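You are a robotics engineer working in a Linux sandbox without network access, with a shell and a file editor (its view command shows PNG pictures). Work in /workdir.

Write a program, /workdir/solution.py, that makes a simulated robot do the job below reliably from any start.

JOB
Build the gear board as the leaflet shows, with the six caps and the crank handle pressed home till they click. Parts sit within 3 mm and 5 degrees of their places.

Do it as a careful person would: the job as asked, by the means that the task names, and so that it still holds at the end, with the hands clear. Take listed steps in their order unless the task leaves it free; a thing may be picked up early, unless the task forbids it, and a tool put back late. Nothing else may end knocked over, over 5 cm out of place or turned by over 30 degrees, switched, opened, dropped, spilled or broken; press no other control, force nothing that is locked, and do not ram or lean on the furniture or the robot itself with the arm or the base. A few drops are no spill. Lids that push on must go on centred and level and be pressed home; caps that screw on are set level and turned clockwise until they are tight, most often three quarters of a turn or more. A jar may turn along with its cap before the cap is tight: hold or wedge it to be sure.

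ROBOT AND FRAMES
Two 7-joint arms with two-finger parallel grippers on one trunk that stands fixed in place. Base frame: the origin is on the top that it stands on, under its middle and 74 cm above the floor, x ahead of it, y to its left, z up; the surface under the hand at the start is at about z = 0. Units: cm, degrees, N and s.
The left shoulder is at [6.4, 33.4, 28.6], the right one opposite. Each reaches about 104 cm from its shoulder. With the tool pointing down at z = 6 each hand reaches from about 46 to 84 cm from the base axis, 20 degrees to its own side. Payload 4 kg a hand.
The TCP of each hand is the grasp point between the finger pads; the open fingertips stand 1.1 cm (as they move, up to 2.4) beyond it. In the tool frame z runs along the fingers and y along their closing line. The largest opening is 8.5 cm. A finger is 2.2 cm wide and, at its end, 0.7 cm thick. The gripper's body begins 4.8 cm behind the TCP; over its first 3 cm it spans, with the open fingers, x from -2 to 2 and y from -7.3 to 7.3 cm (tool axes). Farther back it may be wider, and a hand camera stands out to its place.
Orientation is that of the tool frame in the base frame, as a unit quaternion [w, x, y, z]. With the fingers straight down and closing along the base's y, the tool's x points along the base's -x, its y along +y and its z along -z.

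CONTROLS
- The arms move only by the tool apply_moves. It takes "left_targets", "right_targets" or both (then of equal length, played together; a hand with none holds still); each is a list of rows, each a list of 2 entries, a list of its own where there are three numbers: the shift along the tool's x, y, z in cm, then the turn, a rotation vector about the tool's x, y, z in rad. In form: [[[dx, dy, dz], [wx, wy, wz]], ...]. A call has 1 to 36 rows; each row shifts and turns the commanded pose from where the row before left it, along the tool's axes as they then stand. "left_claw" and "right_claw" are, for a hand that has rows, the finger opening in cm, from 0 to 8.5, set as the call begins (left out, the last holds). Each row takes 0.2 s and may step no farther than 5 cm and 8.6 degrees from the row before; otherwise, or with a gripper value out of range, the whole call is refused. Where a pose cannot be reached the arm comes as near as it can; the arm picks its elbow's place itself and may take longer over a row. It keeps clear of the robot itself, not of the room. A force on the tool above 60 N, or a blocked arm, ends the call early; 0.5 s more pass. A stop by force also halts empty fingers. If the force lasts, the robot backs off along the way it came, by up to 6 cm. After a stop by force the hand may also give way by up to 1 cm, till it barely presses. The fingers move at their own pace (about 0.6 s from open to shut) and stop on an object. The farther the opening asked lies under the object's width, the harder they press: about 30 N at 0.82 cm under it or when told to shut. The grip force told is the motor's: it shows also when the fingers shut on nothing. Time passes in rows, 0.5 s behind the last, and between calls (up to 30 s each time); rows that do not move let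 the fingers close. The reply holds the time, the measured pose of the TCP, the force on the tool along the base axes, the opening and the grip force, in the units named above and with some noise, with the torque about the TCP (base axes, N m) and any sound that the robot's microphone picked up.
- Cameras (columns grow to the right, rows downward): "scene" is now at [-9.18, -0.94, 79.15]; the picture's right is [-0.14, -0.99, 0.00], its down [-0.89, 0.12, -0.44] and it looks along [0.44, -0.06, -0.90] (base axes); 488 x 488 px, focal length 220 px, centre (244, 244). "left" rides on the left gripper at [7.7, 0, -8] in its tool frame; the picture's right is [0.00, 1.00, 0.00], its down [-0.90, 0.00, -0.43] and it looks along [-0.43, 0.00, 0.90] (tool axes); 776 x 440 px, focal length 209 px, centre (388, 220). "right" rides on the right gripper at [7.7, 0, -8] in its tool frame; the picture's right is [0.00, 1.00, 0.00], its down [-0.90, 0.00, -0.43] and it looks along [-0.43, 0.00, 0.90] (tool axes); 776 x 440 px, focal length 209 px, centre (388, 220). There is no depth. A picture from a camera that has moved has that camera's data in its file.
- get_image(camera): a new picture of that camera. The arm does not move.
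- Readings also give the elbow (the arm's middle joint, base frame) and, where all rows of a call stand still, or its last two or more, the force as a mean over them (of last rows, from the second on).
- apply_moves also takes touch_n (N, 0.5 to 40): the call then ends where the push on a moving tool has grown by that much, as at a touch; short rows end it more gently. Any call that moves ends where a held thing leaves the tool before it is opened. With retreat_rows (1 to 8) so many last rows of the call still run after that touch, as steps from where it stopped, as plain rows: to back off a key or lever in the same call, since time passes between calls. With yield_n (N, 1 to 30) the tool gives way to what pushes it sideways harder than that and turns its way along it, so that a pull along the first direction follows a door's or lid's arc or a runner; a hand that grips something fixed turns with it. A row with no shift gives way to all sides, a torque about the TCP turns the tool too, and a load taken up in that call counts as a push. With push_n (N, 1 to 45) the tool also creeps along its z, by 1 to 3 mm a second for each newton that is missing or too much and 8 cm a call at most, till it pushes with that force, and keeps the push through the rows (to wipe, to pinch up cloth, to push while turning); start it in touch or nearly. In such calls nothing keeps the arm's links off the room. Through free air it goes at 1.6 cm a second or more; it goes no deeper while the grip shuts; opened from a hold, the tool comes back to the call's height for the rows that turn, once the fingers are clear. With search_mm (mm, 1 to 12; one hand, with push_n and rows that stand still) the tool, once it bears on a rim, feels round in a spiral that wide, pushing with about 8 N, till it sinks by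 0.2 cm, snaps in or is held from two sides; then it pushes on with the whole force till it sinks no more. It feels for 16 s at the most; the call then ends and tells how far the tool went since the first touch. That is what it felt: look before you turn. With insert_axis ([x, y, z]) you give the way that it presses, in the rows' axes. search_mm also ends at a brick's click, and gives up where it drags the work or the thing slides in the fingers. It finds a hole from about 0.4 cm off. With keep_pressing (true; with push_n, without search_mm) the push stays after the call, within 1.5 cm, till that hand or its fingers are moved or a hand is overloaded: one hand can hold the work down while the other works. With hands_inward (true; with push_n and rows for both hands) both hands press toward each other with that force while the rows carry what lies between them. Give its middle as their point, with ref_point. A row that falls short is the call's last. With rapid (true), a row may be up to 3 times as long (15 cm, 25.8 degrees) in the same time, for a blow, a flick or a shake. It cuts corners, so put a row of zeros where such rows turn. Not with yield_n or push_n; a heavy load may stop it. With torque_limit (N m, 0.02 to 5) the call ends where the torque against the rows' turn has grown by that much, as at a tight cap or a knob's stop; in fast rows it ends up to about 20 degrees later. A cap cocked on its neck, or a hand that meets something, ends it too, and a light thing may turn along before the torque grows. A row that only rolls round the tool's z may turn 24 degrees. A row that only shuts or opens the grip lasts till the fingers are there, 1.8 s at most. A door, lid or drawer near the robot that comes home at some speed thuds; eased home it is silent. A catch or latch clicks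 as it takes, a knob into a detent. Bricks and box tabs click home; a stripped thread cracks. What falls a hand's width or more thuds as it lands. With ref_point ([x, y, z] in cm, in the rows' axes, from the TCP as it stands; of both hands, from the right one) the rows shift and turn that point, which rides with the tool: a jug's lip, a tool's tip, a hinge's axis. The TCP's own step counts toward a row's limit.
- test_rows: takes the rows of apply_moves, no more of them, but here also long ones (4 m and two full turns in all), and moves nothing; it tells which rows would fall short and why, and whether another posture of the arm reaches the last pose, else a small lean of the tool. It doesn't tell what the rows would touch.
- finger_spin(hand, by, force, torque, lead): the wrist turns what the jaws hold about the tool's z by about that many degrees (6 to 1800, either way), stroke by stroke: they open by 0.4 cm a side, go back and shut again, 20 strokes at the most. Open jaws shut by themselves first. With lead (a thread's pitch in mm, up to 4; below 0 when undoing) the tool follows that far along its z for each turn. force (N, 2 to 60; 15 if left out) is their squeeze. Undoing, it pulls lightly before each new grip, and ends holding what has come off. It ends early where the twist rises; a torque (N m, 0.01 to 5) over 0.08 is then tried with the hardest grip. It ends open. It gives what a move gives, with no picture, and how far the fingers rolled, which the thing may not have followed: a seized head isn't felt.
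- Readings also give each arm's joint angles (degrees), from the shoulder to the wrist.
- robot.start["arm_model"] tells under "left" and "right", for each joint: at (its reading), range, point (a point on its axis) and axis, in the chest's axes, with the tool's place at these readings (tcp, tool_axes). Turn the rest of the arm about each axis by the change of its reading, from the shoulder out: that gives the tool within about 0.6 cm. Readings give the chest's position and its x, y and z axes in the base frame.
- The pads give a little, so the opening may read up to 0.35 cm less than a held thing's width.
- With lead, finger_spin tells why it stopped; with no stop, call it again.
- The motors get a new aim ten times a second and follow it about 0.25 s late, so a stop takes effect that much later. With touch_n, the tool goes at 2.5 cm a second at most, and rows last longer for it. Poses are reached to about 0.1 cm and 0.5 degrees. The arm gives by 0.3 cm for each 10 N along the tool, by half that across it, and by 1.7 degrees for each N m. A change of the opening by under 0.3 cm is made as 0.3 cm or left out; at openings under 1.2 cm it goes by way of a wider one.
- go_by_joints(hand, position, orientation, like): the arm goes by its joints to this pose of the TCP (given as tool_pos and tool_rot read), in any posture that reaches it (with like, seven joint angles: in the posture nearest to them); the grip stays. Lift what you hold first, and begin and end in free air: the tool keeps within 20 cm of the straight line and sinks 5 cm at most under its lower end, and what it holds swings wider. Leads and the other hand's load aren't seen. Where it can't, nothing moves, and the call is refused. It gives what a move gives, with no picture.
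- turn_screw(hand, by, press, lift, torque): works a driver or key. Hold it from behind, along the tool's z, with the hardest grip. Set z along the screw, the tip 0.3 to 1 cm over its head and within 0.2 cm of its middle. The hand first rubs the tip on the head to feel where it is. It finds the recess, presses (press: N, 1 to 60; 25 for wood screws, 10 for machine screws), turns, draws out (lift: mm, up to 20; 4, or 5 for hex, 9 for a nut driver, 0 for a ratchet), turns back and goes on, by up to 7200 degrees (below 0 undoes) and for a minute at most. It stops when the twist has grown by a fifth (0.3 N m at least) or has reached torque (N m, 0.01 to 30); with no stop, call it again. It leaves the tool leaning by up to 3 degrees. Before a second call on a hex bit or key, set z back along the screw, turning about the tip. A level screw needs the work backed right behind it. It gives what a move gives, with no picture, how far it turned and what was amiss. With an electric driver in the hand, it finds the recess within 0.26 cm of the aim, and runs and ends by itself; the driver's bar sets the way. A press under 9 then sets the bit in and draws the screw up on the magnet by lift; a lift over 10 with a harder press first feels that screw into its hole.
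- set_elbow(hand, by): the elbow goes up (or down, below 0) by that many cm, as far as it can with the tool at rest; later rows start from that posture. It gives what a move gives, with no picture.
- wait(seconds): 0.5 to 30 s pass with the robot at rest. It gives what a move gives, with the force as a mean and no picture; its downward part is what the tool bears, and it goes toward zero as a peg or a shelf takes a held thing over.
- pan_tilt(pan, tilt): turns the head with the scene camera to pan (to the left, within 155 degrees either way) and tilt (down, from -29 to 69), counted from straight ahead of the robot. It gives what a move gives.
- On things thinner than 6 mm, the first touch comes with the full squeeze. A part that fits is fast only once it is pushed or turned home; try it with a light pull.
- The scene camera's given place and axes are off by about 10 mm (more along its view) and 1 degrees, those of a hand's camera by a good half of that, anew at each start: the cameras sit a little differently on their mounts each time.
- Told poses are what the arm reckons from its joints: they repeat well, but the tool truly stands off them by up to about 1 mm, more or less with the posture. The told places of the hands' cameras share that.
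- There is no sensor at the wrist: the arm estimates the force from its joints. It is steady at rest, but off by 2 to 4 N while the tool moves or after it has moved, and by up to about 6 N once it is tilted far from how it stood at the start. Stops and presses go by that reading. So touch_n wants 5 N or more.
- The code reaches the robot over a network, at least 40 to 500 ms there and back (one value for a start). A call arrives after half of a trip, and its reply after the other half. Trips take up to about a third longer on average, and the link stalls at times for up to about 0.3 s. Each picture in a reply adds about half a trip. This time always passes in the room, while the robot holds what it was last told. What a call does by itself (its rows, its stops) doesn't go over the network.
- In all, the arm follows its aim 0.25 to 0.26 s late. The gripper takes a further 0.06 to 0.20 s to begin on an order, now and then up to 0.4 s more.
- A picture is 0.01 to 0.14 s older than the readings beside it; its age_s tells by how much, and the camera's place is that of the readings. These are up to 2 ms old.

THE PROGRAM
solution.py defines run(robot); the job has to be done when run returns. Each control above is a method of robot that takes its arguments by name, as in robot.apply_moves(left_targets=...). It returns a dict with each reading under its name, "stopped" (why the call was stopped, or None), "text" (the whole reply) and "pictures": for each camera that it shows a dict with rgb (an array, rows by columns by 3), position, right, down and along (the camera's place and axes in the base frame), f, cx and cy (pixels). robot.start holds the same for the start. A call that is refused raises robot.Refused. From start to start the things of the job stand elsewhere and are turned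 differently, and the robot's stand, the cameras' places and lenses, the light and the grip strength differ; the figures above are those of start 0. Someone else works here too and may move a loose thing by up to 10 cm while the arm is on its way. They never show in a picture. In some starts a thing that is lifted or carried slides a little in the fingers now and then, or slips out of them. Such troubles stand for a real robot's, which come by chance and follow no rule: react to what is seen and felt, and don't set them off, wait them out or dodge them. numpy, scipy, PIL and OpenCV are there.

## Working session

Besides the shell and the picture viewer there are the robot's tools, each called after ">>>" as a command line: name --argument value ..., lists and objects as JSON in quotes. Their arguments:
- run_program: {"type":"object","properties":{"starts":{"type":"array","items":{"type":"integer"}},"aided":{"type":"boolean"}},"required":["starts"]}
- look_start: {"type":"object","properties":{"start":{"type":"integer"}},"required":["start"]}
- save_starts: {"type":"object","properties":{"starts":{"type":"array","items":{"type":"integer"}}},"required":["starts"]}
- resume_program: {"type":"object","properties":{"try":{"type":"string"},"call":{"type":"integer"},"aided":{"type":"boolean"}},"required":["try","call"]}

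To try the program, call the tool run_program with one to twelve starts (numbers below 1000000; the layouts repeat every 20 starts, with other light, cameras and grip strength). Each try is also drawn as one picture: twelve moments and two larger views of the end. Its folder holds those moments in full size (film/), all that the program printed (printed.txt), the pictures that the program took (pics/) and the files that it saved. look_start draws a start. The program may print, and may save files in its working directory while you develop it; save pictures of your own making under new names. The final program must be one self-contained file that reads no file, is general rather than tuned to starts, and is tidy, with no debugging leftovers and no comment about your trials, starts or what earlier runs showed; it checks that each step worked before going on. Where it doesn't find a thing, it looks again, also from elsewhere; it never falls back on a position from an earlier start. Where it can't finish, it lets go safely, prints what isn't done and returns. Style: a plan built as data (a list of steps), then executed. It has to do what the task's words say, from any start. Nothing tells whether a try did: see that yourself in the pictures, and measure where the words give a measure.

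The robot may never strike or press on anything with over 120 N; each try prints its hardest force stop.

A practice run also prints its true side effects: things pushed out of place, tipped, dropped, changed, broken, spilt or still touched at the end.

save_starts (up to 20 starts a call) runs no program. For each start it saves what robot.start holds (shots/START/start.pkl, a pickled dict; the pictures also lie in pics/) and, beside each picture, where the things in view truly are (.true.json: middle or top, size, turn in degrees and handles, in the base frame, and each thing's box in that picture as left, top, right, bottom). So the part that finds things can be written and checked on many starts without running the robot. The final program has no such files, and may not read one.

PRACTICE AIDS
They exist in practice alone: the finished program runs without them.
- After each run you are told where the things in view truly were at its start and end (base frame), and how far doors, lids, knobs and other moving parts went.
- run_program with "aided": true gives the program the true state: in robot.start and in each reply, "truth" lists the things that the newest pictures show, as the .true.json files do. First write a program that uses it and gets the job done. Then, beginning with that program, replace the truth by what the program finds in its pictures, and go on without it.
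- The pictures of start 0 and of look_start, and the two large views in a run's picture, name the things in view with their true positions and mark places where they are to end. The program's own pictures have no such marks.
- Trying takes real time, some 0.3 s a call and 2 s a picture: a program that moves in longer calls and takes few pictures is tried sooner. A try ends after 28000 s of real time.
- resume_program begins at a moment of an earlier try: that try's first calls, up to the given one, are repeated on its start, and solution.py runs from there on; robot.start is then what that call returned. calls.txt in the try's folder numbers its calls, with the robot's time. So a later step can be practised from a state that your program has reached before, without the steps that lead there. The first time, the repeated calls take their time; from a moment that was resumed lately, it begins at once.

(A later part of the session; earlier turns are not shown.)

```bash
cd /workdir && ls && ls dev runs runs/007_start1 | head -100 && cat dev/oracle.py
```

```text
dev
pics
runs
shots
solution.py
start0
dev:
a.png
b.png
base0.py
cams.py
geo.py
geo2.py
geo3.py
geo4.py
leaf.npy
m_left0.png
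m_left1.png
m_scene0.png
m_scene1.png
mont.py
oracle.py
ov.py
show1.py
show2.py
show3.py
x0.pkl

runs:
002_start0
003_start0
004_start0
005_start0
006_start3
007_start1
007_start10
007_start2
007_start3
007_start5
007_start9

runs/007_start1:
calls.txt
film
film.png
pics
pics.pkl
printed.txt
solution.py
import pickle
import numpy as np
from scipy.spatial.transform import Rotation as Ro
np.set_printoptions(precision=2,suppress=True,linewidth=200)
DOWN=np.diag([-1.,1,-1]); UP=np.array([0,0,1.])
def Rz(a): return Ro.from_euler('z',a,degrees=True).as_matrix()
def ori(yaw,tilt=0): return Ro.from_euler('ZY',[yaw,tilt],degrees=True).as_matrix()@DOWN
def wrap(a,p=360): return (a+p/2)%p-p/2
def unit(a): return np.array([np.cos(np.radians(a)),np.sin(np.radians(a)),0])
PEGS=np.array([[-2.29,9.849],[2.262,5.759],[-0.133,1.258],[3.311,-3.15],[-0.793,-5.717],[-2.374,-10.576]])+[.04,0]
GEARS=dict(blue=(16,170),yellow=(8,4.4),green=(12,23.9),red=(10,18.6),purple=(9,26.6),orange=(11,11.05))
WORLD={}; LOG=dict(n=0,held=None)
def note(r,arm):
    if 'truth' not in r: return
    seen={}
    for t in r['truth']: seen.setdefault(t['name'],[]).append(t)
    for name,ts in seen.items():
        old=WORLD.setdefault(name,[])
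        if name!='peg cap':
            t=ts[0]
            if old and (np.linalg.norm(np.subtract(t['centre'],old[0]['centre']))>.25 or abs(wrap(t['yaw']-old[0]['yaw']))>3) and name!=LOG['held']: print('    MOVED',r.get('time_s'),name,old[0]['centre'],old[0]['yaw'],'->',t['centre'],t['yaw'],t['tilt'])
            WORLD[name]=[t]
        elif len(ts)==6:
            for b in ts:
                if old and min(np.linalg.norm(np.subtract(a['centre'],b['centre'])) for a in old)>.25 and LOG['held']!=name: print('    MOVED',r.get('time_s'),name,'->',b['centre'],b['tilt'])
            WORLD[name]=ts
        else: WORLD[name]=ts+[o for o in old if all(np.linalg.norm(np.subtract(o['centre'],t['centre']))>1.5 for t in ts) and o['centre'][2]<6.2][:6-len(ts)]
    WORLD['now']=seen
class Arm:
    def __init__(s,robot,name):
        s.robot,s.name=robot,name
        s.sh=np.array(robot.start['arm_model'][name]['point'][0][:2]+[robot.start['chest position'][2]])
        s.read(robot.start); s.ap,s.aR=s.p,s.R
    def read(s,r):
        n=s.name; s.r=r; s.p=np.array(r[n+'_tool_pos']); q=r[n+'_tool_rot']; s.R=Ro.from_quat([*q[1:],q[0]]).as_matrix(); s.w=r[n+'_width']; s.F=np.array(r[n+'_ft_force']); s.j=r[n+'_joint angles']; note(r,s)
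    def az(s,p): return np.degrees(np.arctan2(p[1]-s.sh[1],p[0]-s.sh[0]))
    def span(s,p,yaw,tilt): return np.linalg.norm(p-30.95*ori(yaw,tilt)[:,2]-s.sh)
    def rows(s,poses):
        p,R=s.ap,s.aR; out=[]
        for p1,R1 in poses:
            out.append([(R.T@(p1-p)).tolist(),Ro.from_matrix(R.T@R1).as_rotvec().tolist()]); p,R=p1,R1
        return out
    def send(s,poses,claw=None,**kw):
        if claw is not None: kw[s.name+'_claw']=claw
        p0=s.ap
        r=s.robot.apply_moves(**{s.name+'_targets':s.rows(poses)},**kw); s.read(r)
        s.ap,s.aR=poses[-1]
        if r['stopped']:
            d=s.ap-p0
            if "row's line" in r['stopped'] and d@d>0: s.ap=p0+d*((s.p-p0)@d)/(d@d)
            else: s.ap,s.aR=s.p,s.R
        extra=[l for l in r['text'].split('\n') if not l.startswith(('left_','right_','chest','head','time_s','left joints','right joints','stops so'))]
        extra=[e for e in extra if 'as much as was asked' not in e]
        s.heard=r.get('heard')
        if extra: print('    ',r['time_s'],s.name,extra)
        if not r['stopped'] and np.linalg.norm(s.p-s.ap)>.25: print('    OFF',s.p-s.ap,s.j); s.ap,s.aR=s.p,s.R
        return r
    def still(s,n=2,**kw): return s.send([(s.ap,s.aR)]*n,**kw)
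    def line(s,p,step=2.,still=1,**kw):
        p=np.array(p,float); n=int(max(1,np.ceil(np.linalg.norm(p-s.ap)/step)))
        return s.send([(s.ap+(p-s.ap)*k/n,s.aR) for k in range(1,n+1)]+[(p,s.aR)]*still,**kw)
    def toz(s,z,**kw): return s.line([*s.ap[:2],z],**kw)
    def cyl(s,p,R):
        az=s.az(p); M=R@DOWN; yaw=np.degrees(np.arctan2(-M[0,1],M[1,1]))
        return np.array([np.hypot(*(p-s.sh)[:2]),az,p[2],(yaw-az)%360,np.degrees(np.arctan2(-M[2,0],M[2,2]))])
    def go(s,p,yaw,tilt=0,**kw):
        p=np.array(p,float); a=s.cyl(s.ap,s.aR); b=s.cyl(p,ori(yaw,tilt))
        def at(t):
            t=t*t*(3-2*t); r,az,z,rho,ti=a+(b-a)*t
            return np.array([*(s.sh+r*unit(az))[:2],z]),ori(az+rho,ti)
        n=max(1,int(np.linalg.norm(p-s.ap)/3))
        while True:
            poses=[at(k/n) for k in range(1,n+1)]
            if all(np.linalg.norm(r[0])<4 and np.linalg.norm(r[1])<0.14 for r in s.rows(poses)): break
            n+=1
        poses+=poses[-1:]
        for i in range(0,len(poses),36):
            r=s.send(poses[i:i+36],**kw)
            if r['stopped']: break
        return r
    def pic(s,tag):
        r=s.robot.get_image(camera=s.name); note(r,s); P=dict(r['pictures'][s.name]); P.update(p=s.p,R=s.R,w=s.w,j=s.j,truth=r.get('truth'),hand=s.name,tag=tag)
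        del P['rgb']; P['file']=r.get('taken'); P['n']=LOG['n']; LOG['n']+=1; LOG.setdefault('pics',[]).append(P); pickle.dump(LOG['pics'],open('pics.pkl','wb')); return P
def run(robot):
    arms=[Arm(robot,'left'),Arm(robot,'right')]
    def board():
        t=WORLD['gear board'][0]; return np.array([*t['centre'][:2],0]),t['yaw']+90
    def peg(i): c,a=board(); return c+Rz(a)@np.r_[PEGS[i],0]
    def tilt_for(arm,spots):
        for t in range(0,36,5):
            if all(26.5<arm.span(p+UP*dz,y,t)<70 for p,y in spots for dz in (0,6)): return t
    def park(arm):
        c,a=board(); p=c+[5,38*np.sign(arm.sh[1]),22]
        if np.linalg.norm(arm.p-p)>1:
            if arm.p[2]<13: arm.toz(14)
            arm.go(p,arm.az(p)+30,0,claw=4.5)
    def other(arm): return arms[1-arms.index(arm)]
    def held(arm,name,tag):
        ts=WORLD['now'].get(name,[])
        if not ts: print('    held?',tag,'not listed'); return None
        t=min(ts,key=lambda t:np.linalg.norm(t['centre']-arm.p)); yaw=arm.cyl(arm.p,arm.R); yaw=yaw[1]+yaw[3]
        print('    held',tag,arm.r['time_s'],arm.R.T@(t['centre']-arm.p),'dyaw',round(wrap(t['yaw']-yaw),1),'tilt',t['tilt'],'w',arm.w,'at',t['centre']); return t
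    for arm in arms: arm.go([min(arm.p[0],42),arm.p[1],max(arm.p[2],24)],0) 
    for arm in arms[::-1]: park(arm); arm.pic('survey')
    for arm in arms:
        park(other(arm)); c,a=board()
        for d,rho,t in (((3,0,13),30,0),((2,0,11),30,20),((0,0,11),110,0),((-2,0,11),190,0),((3,0,13),50,0)):
            p=c+d
            while arm.span(p,arm.az(p)+rho,t)<27.5: p[0]+=1
            arm.go(p,arm.az(p)+rho,t); arm.pic('calib')
    def transfer(name,find,target,zgrip,zseat,wid,turn=None,N=None,rho=22,carry=7,place_yaw=None):
        for attempt in range(3):
            t=find(); p=np.array([*t['centre'][:2],zgrip]); q=target()+UP*zseat
            if t['tilt']>5 or t['foot_top_z'][0]>.9: print('   LYING',t); return False
            arm=arms[0] if p[1]>board()[0][1] else arms[1]
            park(other(arm))
            y2=arm.az(q)+rho if place_yaw is None else place_yaw; y1=arm.az(p)+rho
            if turn is not None:
                d=wrap(turn()-t['yaw']-(y2-y1),360/N)
                if d>0: y2+=d
                else: y1-=d
            tilt=tilt_for(arm,[(p,y1),(q,y2)]); print(name,arm.name,'attempt',attempt,'tilt',tilt,p,q)
            if arm.p[2]<12: arm.toz(12)
            lead=lambda y:-ori(y,tilt)[:,2]*1.8-UP*(1.8-1.1*np.sin(np.radians(tilt))); p0=p; p=p+lead(y1); zg,zs=zgrip,zseat; zg=p[2]; zs=zseat+zg-zgrip
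            arm.go(p+UP*(carry+.5),y1,tilt,claw=wid+2); arm.pic('look '+name); t2=find(p0)
            if np.linalg.norm(np.subtract(t2['centre'],t['centre']))>.15: print('   moved on the way'); continue
            arm.toz(zg+2.5,still=0); r=arm.toz(zg,step=.5,touch_n=8)
            if r['stopped']: print('   touched',arm.p); arm.toz(12); arm.pic('x'); continue
            arm.still(3,claw=0); arm.pic('grip '+name); LOG['held']=name; held(arm,name,'grip')
            if abs(arm.w-wid)>.25: print('   missed',arm.w); arm.still(3,claw=wid+2); arm.toz(12); LOG['held']=None; arm.pic('x'); continue
            arm.toz(zg+carry,step=1.5); held(arm,name,'lift')
            q=target()+lead(y2); arm.go([*q[:2],zg+carry],y2,tilt); arm.pic('hover '+name); t=held(arm,name,'hover')
            if arm.w<wid-.3: print('   DROPPED'); LOG['held']=None; arm.still(3,claw=wid+2); arm.toz(18); arm.pic('dropped'); robot.get_image(camera='scene'); continue
            off=np.array(t['centre'])-arm.p; q=target()
            if np.linalg.norm((off+lead(y2))[:2])<.2: off=-lead(y2)
            arm.line([*(q-off)[:2],arm.ap[2]])
            rim=zs+(3.5 if 'gear' in name else .8)
            arm.toz(rim+.4,step=.5,touch_n=8); r=arm.toz(zs-.5,step=.15,touch_n=5); print('    touch',arm.p[2]-zs)
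            for k in range(4):
                if arm.p[2]<zs+.35: break
                d=(arm.p-arm.ap)[:2]; f=arm.F.copy(); arm.line([*(arm.p[:2]+.5*d),arm.p[2]+.05],still=0); arm.toz(zs-.5,step=.15,touch_n=9); print('    nudge',d,f,arm.p[2]-zs)
            if arm.p[2]>zs+.35:
                arm.still(8,push_n=8,search_mm=5,insert_axis=(arm.R.T@-UP).tolist()); print('    searched',arm.p[2]-zs)
            held(arm,name,'set')
            arm.still(3,claw=wid+1); arm.toz(12.5,step=1.5); LOG['held']=None; arm.pic('placed '+name)
            return arm
    def press(q,top):
        arm=min(arms,key=lambda a:(tilt_for(a,[(q+UP*(top+2.4),a.az(q)+30)])!=0,a.p[2]>20)); park(other(arm))
        arm.go(q+UP*12.5,arm.az(q)+30,0,claw=0); arm.toz(top+2.4+.6); arm.toz(top+2.4-.6,step=.1,touch_n=5); print('   press',arm.name,arm.p[2]-2.4)
        for f in (8,12,16,20,25,30,35,40):
            r=arm.toz(arm.p[2]-2.2,step=.07,touch_n=f); 
            if arm.heard or (top<7 and f>=20): break
        print('   pressed',f,arm.heard,arm.p[2]-2.4,arm.F,bool(r['stopped'])); arm.toz(12.5); arm.still(3,claw=4); arm.pic('pressed')
    for i,(col,(N,ph)) in enumerate(GEARS.items()):
        name=col+' gear'
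        transfer(name,lambda p=None:WORLD[name][0],lambda:peg(i),4.1,6.05,2.5,lambda:ph+board()[1],N if i else 1)
        print('   ->',WORLD[name][0]['centre'],round(wrap(WORLD[name][0]['yaw']-ph-board()[1],360/N),1))
    def cap(p=None):
        free=[t for t in WORLD['peg cap'] if t['centre'][2]<5 and t['tilt']<5]
        return min(free,key=lambda t:-t['centre'][0] if p is None else np.linalg.norm(t['centre']-p))
    for i in range(6):
        if transfer('peg cap',cap,lambda:peg(i),3.25,8.05,2.2): press(peg(i),6.8)
    hole=lambda:np.array([*WORLD['blue gear'][0]['centre'][:2],0])+2.6*unit(WORLD['blue gear'][0]['yaw'])
    if transfer('crank handle',lambda p=None:WORLD['crank handle'][0],hole,5.8,7.8,1.8,rho=310,place_yaw=-10): press(hole(),7.9)
    for arm in arms: park(arm)
    c,a=board(); arms[0].go(c+[4,0,16],arms[0].az(c)+30); arms[0].pic('final')
    for col,(N,ph) in GEARS.items(): t=WORLD[col+' gear'][0]; print(col,t['centre'],round(wrap(t['yaw']-ph-a,360/N),1))
    print([t['centre'] for t in WORLD['peg cap']],WORLD['crank handle'][0]); park(arms[0])
```

```bash
cd /workdir && cat dev/geo.py dev/geo2.py dev/geo3.py dev/mont.py
```

```text
import pickle,glob,numpy as np,cv2
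from scipy.spatial.transform import Rotation as Ro
from scipy.optimize import least_squares
from scipy.ndimage import map_coordinates,gaussian_filter
np.set_printoptions(precision=3,suppress=True,linewidth=200)
fs=sorted(glob.glob('runs/003_start0/v*.pkl'))
V=[pickle.load(open(f,'rb')) for f in fs]
NOM=Ro.from_rotvec([-19.92,-19.95,88.27],degrees=True).as_matrix()
def cam(P,c=np.zeros(6),mode=0):
    C=np.array([P['right'],P['down'],P['along']]).T; C=Ro.from_matrix(C).as_matrix(); o=np.array(P['position'])
    if mode==1: C=P['R']@NOM; o=P['p']+P['R']@np.array([7.7,0,-8 if P['hand']=='left' else -8.13])
    return o+C@c[:3],C@Ro.from_rotvec(c[3:6]).as_matrix()
def proj(oc,X,f=209.,k=0):
    q=(X-oc[0])@oc[1]; n=q[...,:2]/q[...,2:]; n=n*(1+k*(n**2).sum(-1,keepdims=True))
    return n*f+[388,220]
def rect(P,oc,x,y,z,hx,hy,res):
    gx,gy=np.meshgrid(x+np.arange(hx,-hx,-res),y+np.arange(hy,-hy,-res),indexing='ij')
    uv=proj(oc,np.dstack([gx,gy,gx*0+z])).astype(np.float32)
    return cv2.remap(P['rgb'],uv[...,0],uv[...,1],cv2.INTER_CUBIC)
if __name__=='__main__':
    ims=[rect(V[i],cam(V[i]),30,-9.9,1.8,10,17,0.05) for i in (0,1,4,6)]
    cv2.imwrite('dev/a.png',np.vstack([np.hstack(ims[:2]),np.hstack(ims[2:])])[...,::-1])
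from geo import *
import sys
def edges(F,uv,n,rng,pol):
    t=np.arange(-rng,rng+.01,.25)
    S=uv[:,None]+n[:,None]*t[None,:,None]
    v=map_coordinates(F,[S[...,1],S[...,0]],order=3,mode='nearest',prefilter=False)
    g=np.gradient(v,axis=1)*4*pol
    i=np.clip(g.argmax(1),1,len(t)-2); k=np.arange(len(uv))
    a,b,c=g[k,i-1],g[k,i],g[k,i+1]
    d=t[i]+.25*np.clip(.5*(a-c)/np.minimum(a-2*b+c,-1e-9),-1,1)
    return uv+n*d[:,None],b,(i>1)&(i<len(t)-2)
th=np.linspace(0,2*np.pi,40,endpoint=False); U=np.c_[np.cos(th),np.sin(th),0*th]
W=np.array([[28.0,-0.3],[32.6,-4.4],[30.1,-9.0],[33.6,-13.5],[29.4,-16.1],[27.8,-20.9]])
G=np.array([[36.6,18.5],[36,29.7],[39.2,-34.3],[24.7,16.3],[26.3,-33.8],[24.1,27.9]])
for P in V:
    I=P['rgb'].astype(np.float32); P['blue']=gaussian_filter((I[...,2]-I[...,0])/(I.sum(2)+30),.6); P['lum']=gaussian_filter(I.max(2),.5)/255
    P['dark']=cv2.dilate((I.max(2)<75).astype(np.uint8),np.ones((3,3)))
def circ(oc,c,r,f=209,k=0):
    uv=proj(oc,c+r*U,f,k); tg=np.roll(uv,-1,0)-np.roll(uv,1,0); n=np.c_[tg[:,1],-tg[:,0]]; n/=np.linalg.norm(n,axis=1)[:,None]
    n*=np.sign(((uv-uv.mean(0))*n).sum()); return uv,n
def centre(P,oc,c,r,kind,rng):
    c=c.copy()
    uv=proj(oc,c)
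    if (c-oc[0])@oc[1][:,2]<3 or not(25<uv[0]<750 and 20<uv[1]<262) or np.hypot(*(c-oc[0])[:2])>1.1*(oc[0][2]-c[2]): return None
    F=P['blue'] if kind=='w' else P['lum']; pol=-1 if kind=='w' else 1
    if rng>3:
        best=[]
        for dx in np.arange(-1.2,1.21,.1):
          for dy in np.arange(-1.2,1.21,.1):
            a=proj(oc,c+[dx,dy,0]+(r-.2)*U); b=proj(oc,c+[dx,dy,0]+(r+.2)*U)
            s=lambda a:map_coordinates(F,[a[:,1],a[:,0]],order=1,mode='nearest')
            best.append((np.mean(pol*(s(b)-s(a))),dx,dy))
        _,dx,dy=max(best); c+=[dx,dy,0]
    for it in range(3):
        uv,n=circ(oc,c,r); e,st,ok=edges(F,uv,n,2.5,pol)
        ok&=st>.4*np.percentile(st,75)
        if kind=='w':
            d=(c-oc[0])[:2]; d/=np.linalg.norm(d); ok&=(U[:,:2]@d<.7)
        if ok.sum()<20: return None
        res=least_squares(lambda x:((circ(oc,c+[x[0],x[1],0],x[2])[0]-e)*n).sum(1)[ok],[0,0,r],loss='soft_l1',f_scale=.3)
        c+=[*res.x[:2],0]; r=res.x[2]
    if np.std(res.fun)>.45: return None
    return proj(oc,c),r,np.std(res.fun)
x0=np.r_[np.zeros(12),W.ravel(),G.ravel(),2.3,3.0,209,0]
def unpack(x): return dict(left=x[:6],right=x[6:12]),np.r_[np.c_[x[12:24].reshape(6,2),np.full(6,x[36])],np.c_[x[24:36].reshape(6,2),np.full(6,x[37])]]
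x=x0
for it in range(2):
    cs,X=unpack(x); obs=[]
    for i,P in enumerate(V[:31]):
        oc=cam(P,cs[P["hand"]],1)
        for j in range(12):
            m=centre(P,oc,X[j],1.0 if j<6 else .55,'w' if j<6 else 'b',5 if it==0 else 2)
            if m: obs.append((i,j,*m))
    print(len(obs),'radii',np.median([o[3] for o in obs if o[1]<6]),np.median([o[3] for o in obs if o[1]>=6]))
    for mode,lens in ((0,0),(1,0)):
        def fun(x):
            cs,X=unpack(x); ocs=[cam(P,cs[P['hand']],mode) for P in V]
            return np.r_[np.concatenate([proj(ocs[i],X[j],x[38],x[39])-uv for i,j,uv,_,_ in obs]),(x[37]-3)*100,(x[38]-209)*(0 if lens else 100),x[39]*(0 if lens else 1e4)]
        res=least_squares(fun,x,loss='soft_l1',f_scale=.5,x_scale='jac'); cs,X=unpack(res.x)
        print(mode,lens,'rms',res.fun.std(),'med',np.median(abs(res.fun)),[(c[:3],np.degrees(c[3:])) for c in cs.values()],res.x[36:])
    x=res.x
print(X[:6]-[30,-9.9,0],X[6:,:2]-G); print(np.linalg.norm(np.diff(X[:6],axis=0),axis=1))
r=res.fun[:-3].reshape(-1,2)
for i in range(31):
    k=[n for n,o in enumerate(obs) if o[0]==i]
    if k: a,b=cam(V[i]),cam(V[i],mode=1); print(i,len(k),r[k].mean(0),r[k].std(0),"|",a[0]-b[0],Ro.from_matrix(a[1]@b[1].T).as_rotvec(degrees=True))
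pickle.dump(x,open('dev/x0.pkl','wb'))
from geo import *
x=pickle.load(open('dev/x0.pkl','rb')); cs=dict(left=x[:6],right=x[6:12]); W=x[12:24].reshape(6,2); G=x[24:36].reshape(6,2)
OC=[cam(P,cs[P['hand']],1) for P in V]
def grid(im,res,x0,y0,step=.5,flip=1):
    im=im.copy(); h,w=im.shape[:2]
    for v in np.arange(-10,10,step):
        c=int(round((v-x0)/res)); 
        if 0<=c<w: im[::6,c]=(255,255,0) if v%1==0 else (0,0,0)
        r=int(round((y0-v)/res))
        if 0<=r<h:
            im[r,::6]=(255,255,0) if v%1==0 else (0,0,0)
            if v%1==0: cv2.putText(im,str(int(v)),(0,r),0,.5,(255,0,255),1)
    return im
def side(i,c,hw=2.,z0=-.5,z1=7,res=.0125):
    oc=OC[i]; d=np.r_[c-oc[0][:2],0]; el=np.degrees(np.arctan2(oc[0][2]-3,np.linalg.norm(d))); d/=np.linalg.norm(d); s=np.cross([0,0,1],d)
    zz,ss=np.meshgrid(np.arange(z1,z0,-res),np.arange(-hw,hw,res),indexing='ij')
    X=np.r_[c,0]+ss[...,None]*s+zz[...,None]*np.array([0,0,1.]); uv=proj(oc,X).astype(np.float32)
    print(i,'elev',el)
    return grid(cv2.remap(V[i]['rgb'],uv[...,0],uv[...,1],cv2.INTER_CUBIC),res,-hw,z1)
if __name__=='__main__':
    top=[grid(rect(V[i],OC[i],*G[j],1.4,4.8,4.8,.02)[:480,:480],.02,-4.8,4.8) for i,j in ((11,0),(15,1),(20,2),(16,3))]
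    cr=np.array([40.4,-47.4])
    sd=[side(1,W[5]),side(16,W[1]),side(20,cr),side(21,cr),side(21,np.array([34.9,-47.5])),side(1,G[3])]
    cv2.imwrite('dev/a.png',np.vstack([np.hstack(top),np.hstack(sd)])[...,::-1])
import sys,pickle,numpy as np,cv2
d=sys.argv[1]; names=sys.argv[2].split(','); box=eval(sys.argv[3]) if len(sys.argv)>3 else (0,0,776,440); z=float(sys.argv[4]) if len(sys.argv)>4 else 1; nc=int(sys.argv[5]) if len(sys.argv)>5 else 3
ims=[]
for n in names:
    im=cv2.imread(f'{d}/{n}')[...,::-1] if n.endswith('png') else pickle.load(open(f'{d}/{n}.pkl','rb'))['rgb']
    im=cv2.resize(np.ascontiguousarray(im[box[1]:box[3],box[0]:box[2]]),None,fx=z,fy=z,interpolation=cv2.INTER_CUBIC); cv2.putText(im,n,(4,16),0,.6,(255,0,255),2); ims.append(im)
while len(ims)%nc: ims.append(ims[0]*0)
cv2.imwrite('dev/a.png',np.vstack([np.hstack(ims[i:i+nc]) for i in range(0,len(ims),nc)])[...,::-1])
```

```bash
cd /workdir && python3 - <<'E'
import pickle
P=pickle.load(open('runs/007_start1/pics.pkl','rb'))
for p in P: print(p['n'],p['tag'],p['hand'],p['file'],end=' | ')
print(P[0].keys()); print(P[5]['truth'])
E
cat runs/007_start1/printed.txt | head -120; ls runs/007_start1/pics | head -20
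```

```text
0 survey right  | 1 survey left  | 2 calib left  | 3 calib left  | 4 calib left  | 5 calib left  | 6 calib left  | 7 calib right  | 8 calib right  | 9 calib right  | 10 calib right  | 11 calib right  | 12 look blue gear left  | 13 grip blue gear left  | 14 hover blue gear left  | 15 placed blue gear left  | 16 look yellow gear left  | 17 grip yellow gear left  | 18 hover yellow gear left  | 19 placed yellow gear left  | 20 look green gear right  | 21 grip green gear right  | 22 hover green gear right  | 23 placed green gear right  | 24 look red gear left  | 25 grip red gear left  | 26 hover red gear left  | 27 placed red gear left  | 28 look purple gear right  | 29 grip purple gear right  | 30 hover purple gear right  | 31 placed purple gear right  | dict_keys(['position', 'right', 'down', 'along', 'f', 'cx', 'cy', 'age_s', 'p', 'R', 'w', 'j', 'truth', 'hand', 'tag', 'file', 'n'])
[{'name': 'gear board', 'centre': [26.4, -20.5, 3.0], 'size': [31.5, 16.5, 5.9], 'yaw': -90.0, 'tilt': 0, 'foot_top_z': [0.0, 5.9]}, {'name': 'blue gear', 'centre': [35.0, 5.0, 1.7], 'size': [8.9, 8.9, 2.6], 'yaw': -90.0, 'tilt': 0, 'foot_top_z': [0.4, 3.0]}, {'name': 'yellow gear', 'centre': [35.5, 16.2, 1.7], 'size': [4.9, 4.9, 2.6], 'yaw': -53.0, 'tilt': 0, 'foot_top_z': [0.4, 3.0]}, {'name': 'green gear', 'centre': [36.0, -45.0, 1.7], 'size': [6.9, 6.9, 2.6], 'yaw': -16.0, 'tilt': 0, 'foot_top_z': [0.4, 3.0]}, {'name': 'red gear', 'centre': [23.0, 4.0, 1.7], 'size': [5.9, 5.7, 2.6], 'yaw': 21.0, 'tilt': 0, 'foot_top_z': [0.4, 3.0]}, {'name': 'purple gear', 'centre': [23.0, -44.8, 1.7], 'size': [5.3, 5.4, 2.6], 'yaw': 58.0, 'tilt': 0, 'foot_top_z': [0.4, 3.0]}, {'name': 'orange gear', 'centre': [23.5, 15.6, 1.7], 'size': [6.3, 6.4, 2.6], 'yaw': 95.0, 'tilt': 0, 'foot_top_z': [0.4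, 3.0]}, {'name': 'peg cap', 'centre': [20.8, -52.5, 1.2], 'size': [2.2, 2.2, 1.6], 'yaw': -135.0, 'tilt': 0, 'foot_top_z': [0.4, 2.0]}, {'name': 'peg cap', 'centre': [20.8, -58.3, 1.2], 'size': [2.2, 2.2, 1.6], 'yaw': -135.0, 'tilt': 0, 'foot_top_z': [0.4, 2.0]}, {'name': 'peg cap', 'centre': [26.4, -52.5, 1.2], 'size': [2.2, 2.2, 1.6], 'yaw': -135.0, 'tilt': 0, 'foot_top_z': [0.4, 2.0]}, {'name': 'peg cap', 'centre': [26.4, -58.3, 1.2], 'size': [2.2, 2.2, 1.6], 'yaw': -135.0, 'tilt': 0, 'foot_top_z': [0.4, 2.0]}, {'name': 'peg cap', 'centre': [32.0, -52.5, 1.2], 'size': [2.2, 2.2, 1.6], 'yaw': -135.0, 'tilt': 0, 'foot_top_z': [0.4, 2.0]}, {'name': 'peg cap', 'centre': [32.0, -58.3, 1.2], 'size': [2.2, 2.2, 1.6], 'yaw': -135.0, 'tilt': 0, 'foot_top_z': [0.4, 2.0]}, {'name': 'crank handle', 'centre': [37.5, -58.0, 3.3], 'size': [1.8, 1.8, 5.3], 'yaw': -135.0, 'tilt': 0, 'foot_top_z': [0.6, 5.9]}, {'name': 'grey cap tray', 'centre': [29.0, -51.0, 0.8], 'size': [23.0, 25.0, 1.5], 'yaw': -90.0, 'tilt': 0, 'foot_top_z': [0.0, 1.5]}, {'name': 'leaflet', 'centre': [53.5, -20.5, 13.3], 'size': [42.0, 19.3, 26.5], 'yaw': -90.0, 'tilt': 0, 'foot_top_z': [0.0, 26.5]}]
blue gear left attempt 0 tilt 0 [35.   5.   4.1] [ 24.15 -10.65   6.05]
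    held grip 66.0 [-0.06  0.01  2.42] dyaw -144.6 tilt 0 w 2.41 at [35.0, 5.1, 1.7]
    held lift 68.1 [-0.02  0.04  2.39] dyaw -144.6 tilt 0 w 2.41 at [35.0, 5.1, 8.7]
    held hover 72.8 [ 0.03 -0.04  2.38] dyaw -144.7 tilt 0 w 2.41 at [24.1, -10.6, 8.7]
    touch 2.3400000000000016
    nudge [ 0.04 -0.01] [ 3.4 -1.5 -1. ] 0.05000000000000071
    held set 84.7 [-0.02 -0.03  2.4 ] dyaw -144.2 tilt 0 w 2.41 at [24.2, -10.7, 3.7]
   -> [24.2, -10.7, 3.7] 0.0
yellow gear left attempt 0 tilt 0 [35.5 16.2  4.1] [ 28.7  -14.74   6.05]
    held grip 96.5 [0.19 0.01 2.5 ] dyaw -44.9 tilt 0 w 2.48 at [35.5, 16.2, 1.7]
    held lift 98.6 [ 0.19 -0.03  2.52] dyaw -45.0 tilt 0 w 2.48 at [35.5, 16.1, 8.7]
    held hover 102.1 [0.19 0.05 2.48] dyaw -44.6 tilt 0 w 2.48 at [28.5, -14.6, 8.6]
    touch 3.360000000000001
    nudge [ 0.02 -0.03] [ 2.   2.8 -2. ] 3.460000000000001
    nudge [-0.03 -0.09] [ 0.2  2.3 -0.3] 3.460000000000001
    nudge [ 0.01 -0.02] [ 0.8  2.2 -0.8] 3.460000000000001
    nudge [-0.02 -0.04] [ 0.7  1.1 -0.9] 3.5000000000000018
     126.2 left ['the left tool went since the first touch: [0.1, 0.32, -3.41]', 'stopped in row 8 (left hand): it sank and bears again, or is held from two sides; the commanded pose is now the measured one']
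    searched 0.09000000000000075
    held set 126.2 [ 0.25 -0.05  2.44] dyaw -37.5 tilt 0 w 2.45 at [28.7, -14.8, 3.7]
   -> [28.7, -14.8, 3.7] 6.6
green gear right attempt 0 tilt 5 [ 36.  -45.    4.1] [ 26.31 -19.24   6.05]
    held grip 141.7 [-0.07 -0.    2.45] dyaw -15.8 tilt 0 w 2.52 at [36.0, -45.0, 1.7]
    held lift 143.8 [-0.1   0.06  2.48] dyaw -15.9 tilt 0 w 2.52 at [36.1, -44.9, 8.7]
    held hover 147.5 [-0.1   0.    2.46] dyaw -16.0 tilt 0 w 2.52 at [26.4, -19.1, 8.8]
    touch 3.2509782264124336
    nudge [ 0.06 -0.02] [-2.9 -1.8 -1. ] 0.020978226412433187
    held set 158.6 [-0.04  0.04  2.47] dyaw -15.9 tilt 0 w 2.52 at [26.4, -19.3, 3.7]
   -> [26.4, -19.3, 3.7] 0.1
red gear left attempt 0 tilt 0 [23.   4.   4.1] [ 29.75 -23.65   6.05]
    held grip 175.0 [0.03 0.   2.35] dyaw 58.7 tilt 0 w 2.52 at [23.0, 4.0, 1.7]
    held lift 177.1 [ 0.04 -0.03  2.32] dyaw 58.6 tilt 0 w 2.52 at [23.0, 4.0, 8.7]
    held hover 180.2 [0.07 0.02 2.33] dyaw 59.0 tilt 0 w 2.52 at [29.7, -23.6, 8.7]
    touch 2.6500000000000004
    nudge [ 0.08 -0.03] [ 2.4 -0.5 -2. ] 8.881784197001252e-16
    held set 191.6 [ 0.11 -0.    2.35] dyaw 59.0 tilt 0 w 2.52 at [29.8, -23.7, 3.7]
   -> [29.8, -23.7, 3.7] 0.4
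purple gear right attempt 0 tilt 15 [ 23.  -44.8   4.1] [ 25.65 -26.22   6.05]
    held grip 208.1 [-0.27  0.02  2.63] dyaw 65.7 tilt 0 w 2.48 at [23.0, -44.8, 1.7]
    held lift 210.2 [-0.33  0.09  2.58] dyaw 65.7 tilt 0 w 2.48 at [23.1, -44.8, 8.7]
    held hover 213.1 [-0.25  0.08  2.6 ] dyaw 66.3 tilt 0 w 2.48 at [25.7, -26.2, 8.7]
    touch 0.0366325630669051
    held set 222.3 [-0.23  0.04  2.64] dyaw 69.3 tilt 1 w 2.45 at [25.7, -26.2, 3.7]
   -> [25.7, -26.2, 3.7] 3.4
orange gear left attempt 0 tilt None [23.5 15.6  4.1] [ 24.07 -31.08   6.05]
AttributeError: 'NoneType' object has no attribute 'radians'

The above exception was the direct cause of the following exception:

Traceback (most recent call last):
  File "solution.py", line 156, in run
    transfer(name,lambda p=None:WORLD[name][0],lambda:peg(i),4.1,6.05,2.5,lambda:ph+board()[1],N if i else 1)
    ~~~~~~~~^^^^^^^^^^^^^^^^^^^^^^^^^^^^^^^^^^^^^^^^^^^^^^^^^^^^^^^^^^^^^^^^^^^^^^^^^^^^^^^^^^^^^^^^^^^^^^^^^
  File "solution.py", line 124, in transfer
    lead=lambda y:-ori(y,tilt)[:,2]*1.8-UP*(1.8-1.1*np.sin(np.radians(tilt))); p0=p; p=p+lead(y1); zg,zs=zgrip,zseat; zg=p[2]; zs=zseat+zg-zgrip
                                                                                         ~~~~^^^^
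  File "solution.py", line 124, in <lambda>
    lead=lambda y:-ori(y,tilt)[:,2]*1.8-UP*(1.8-1.1*np.sin(np.radians(tilt))); p0=p; p=p+lead(y1); zg,zs=zgrip,zseat; zg=p[2]; zs=zseat+zg-zgrip
                                                           ~~~~~~~~~~^^^^^^
TypeError: loop of ufunc does not support argument 0 of type NoneType which has no callable radians method
000_left.json
000_left.png
000_right.json
000_right.png
000_scene.json
000_scene.png
004_right.json
004_right.png
007_left.json
007_left.png
009_left.json
009_left.png
012_left.json
012_left.png
014_left.json
014_left.png
017_left.json
017_left.png
020_left.json
020_left.png
```

View /workdir/start0/pics/000_scene.png

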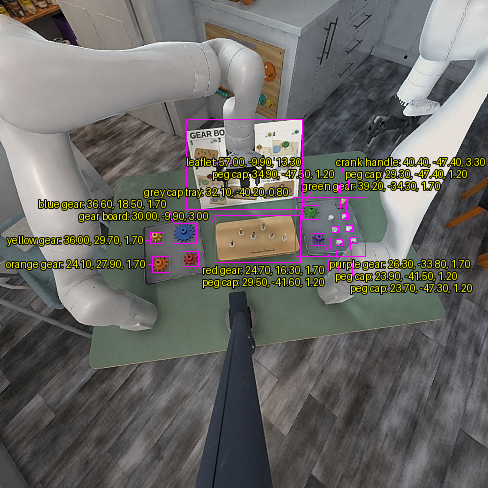

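```bash
cd /workdir && ls runs/007_start2/pics/*.png | wc -l; python3 - <<'E'
import pickle,glob
for s in (1,2,3,5,9,10):
    P=pickle.load(open(f'runs/007_start{s}/pics.pkl','rb'))
    fs=[f for f in sorted(glob.glob(f'runs/007_start{s}/pics/*.png')) if not f.split('/')[-1].startswith('000') and 'scene' not in f]
    print(s,len(P),len(fs))
P=pickle.load(open(f'runs/007_start2/pics.pkl','rb'))
fs=[f for f in sorted(glob.glob(f'runs/007_start2/pics/*.png')) if not f.split('/')[-1].startswith('000') and 'scene' not in f]
print([(p['tag'],f.split('/')[-1]) for p,f in zip(P,fs)])
E
```

```text
75
1 32 32
2 72 72
3 32 32
5 71 71
9 72 72
10 32 32
[('survey', '007_right.png'), ('survey', '009_left.png'), ('calib', '012_left.png'), ('calib', '014_left.png'), ('calib', '017_left.png'), ('calib', '019_left.png'), ('calib', '022_left.png'), ('calib', '026_right.png'), ('calib', '028_right.png'), ('calib', '031_right.png'), ('calib', '033_right.png'), ('calib', '036_right.png'), ('look blue gear', '040_left.png'), ('grip blue gear', '044_left.png'), ('hover blue gear', '048_left.png'), ('placed blue gear', '056_left.png'), ('look yellow gear', '059_left.png'), ('grip yellow gear', '063_left.png'), ('hover yellow gear', '067_left.png'), ('placed yellow gear', '075_left.png'), ('look green gear', '080_right.png'), ('grip green gear', '085_right.png'), ('hover green gear', '088_right.png'), ('placed green gear', '105_right.png'), ('look red gear', '110_left.png'), ('grip red gear', '114_left.png'), ('hover red gear', '118_left.png'), ('placed red gear', '135_left.png'), ('look purple gear', '140_right.png'), ('grip purple gear', '144_right.png'), ('hover purple gear', '147_right.png'), ('placed purple gear', '164_right.png'), ('look orange gear', '168_left.png'), ('grip orange gear',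 '173_left.png'), ('hover orange gear', '176_left.png'), ('placed orange gear', '183_left.png'), ('look peg cap', '187_right.png'), ('grip peg cap', '192_right.png'), ('hover peg cap', '195_right.png'), ('placed peg cap', '210_right.png'), ('pressed', '221_right.png'), ('look peg cap', '224_right.png'), ('grip peg cap', '228_right.png'), ('hover peg cap', '231_right.png'), ('placed peg cap', '238_right.png'), ('pressed', '249_right.png'), ('look peg cap', '251_right.png'), ('grip peg cap', '255_right.png'), ('hover peg cap', '258_right.png'), ('placed peg cap', '269_right.png'), ('pressed', '279_right.png'), ('look peg cap', '281_right.png'), ('grip peg cap', '285_right.png'), ('hover peg cap', '288_right.png'), ('placed peg cap', '297_right.png'), ('pressed', '306_right.png'), ('look peg cap', '308_right.png'), ('grip peg cap', '313_right.png'), ('hover peg cap', '316_right.png'), ('placed peg cap', '332_right.png'), ('pressed', '342_right.png'), ('look peg cap', '344_right.png'), ('grip peg cap', '349_right.png'), ('hover peg cap', '352_right.png'), ('placed peg cap', '358_right.png'), ('pressed', '369_right.png'), ('look crank handle', '372_right.png'), ('grip crank handle', '376_right.png'), ('hover crank handle', '379_right.png'), ('placed crank handle', '386_right.png'), ('pressed', '397_right.png'), ('final', '401_left.png')]
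```

```bash
cd /workdir && python3 dev/mont.py runs/007_start2/pics 007_right.png,009_left.png,012_left.png,017_left.png,040_left.png,044_left.png,048_left.png,056_left.png "(0,0,776,440)" 1 2 && cp dev/a.png dev/b.png && python3 dev/mont.py runs/007_start2/pics 088_right.png,176_left.png,187_right.png,195_right.png,288_right.png,372_right.png,379_right.png,401_left.png "(0,0,776,440)" 1 2
```

```text
(no output)
```

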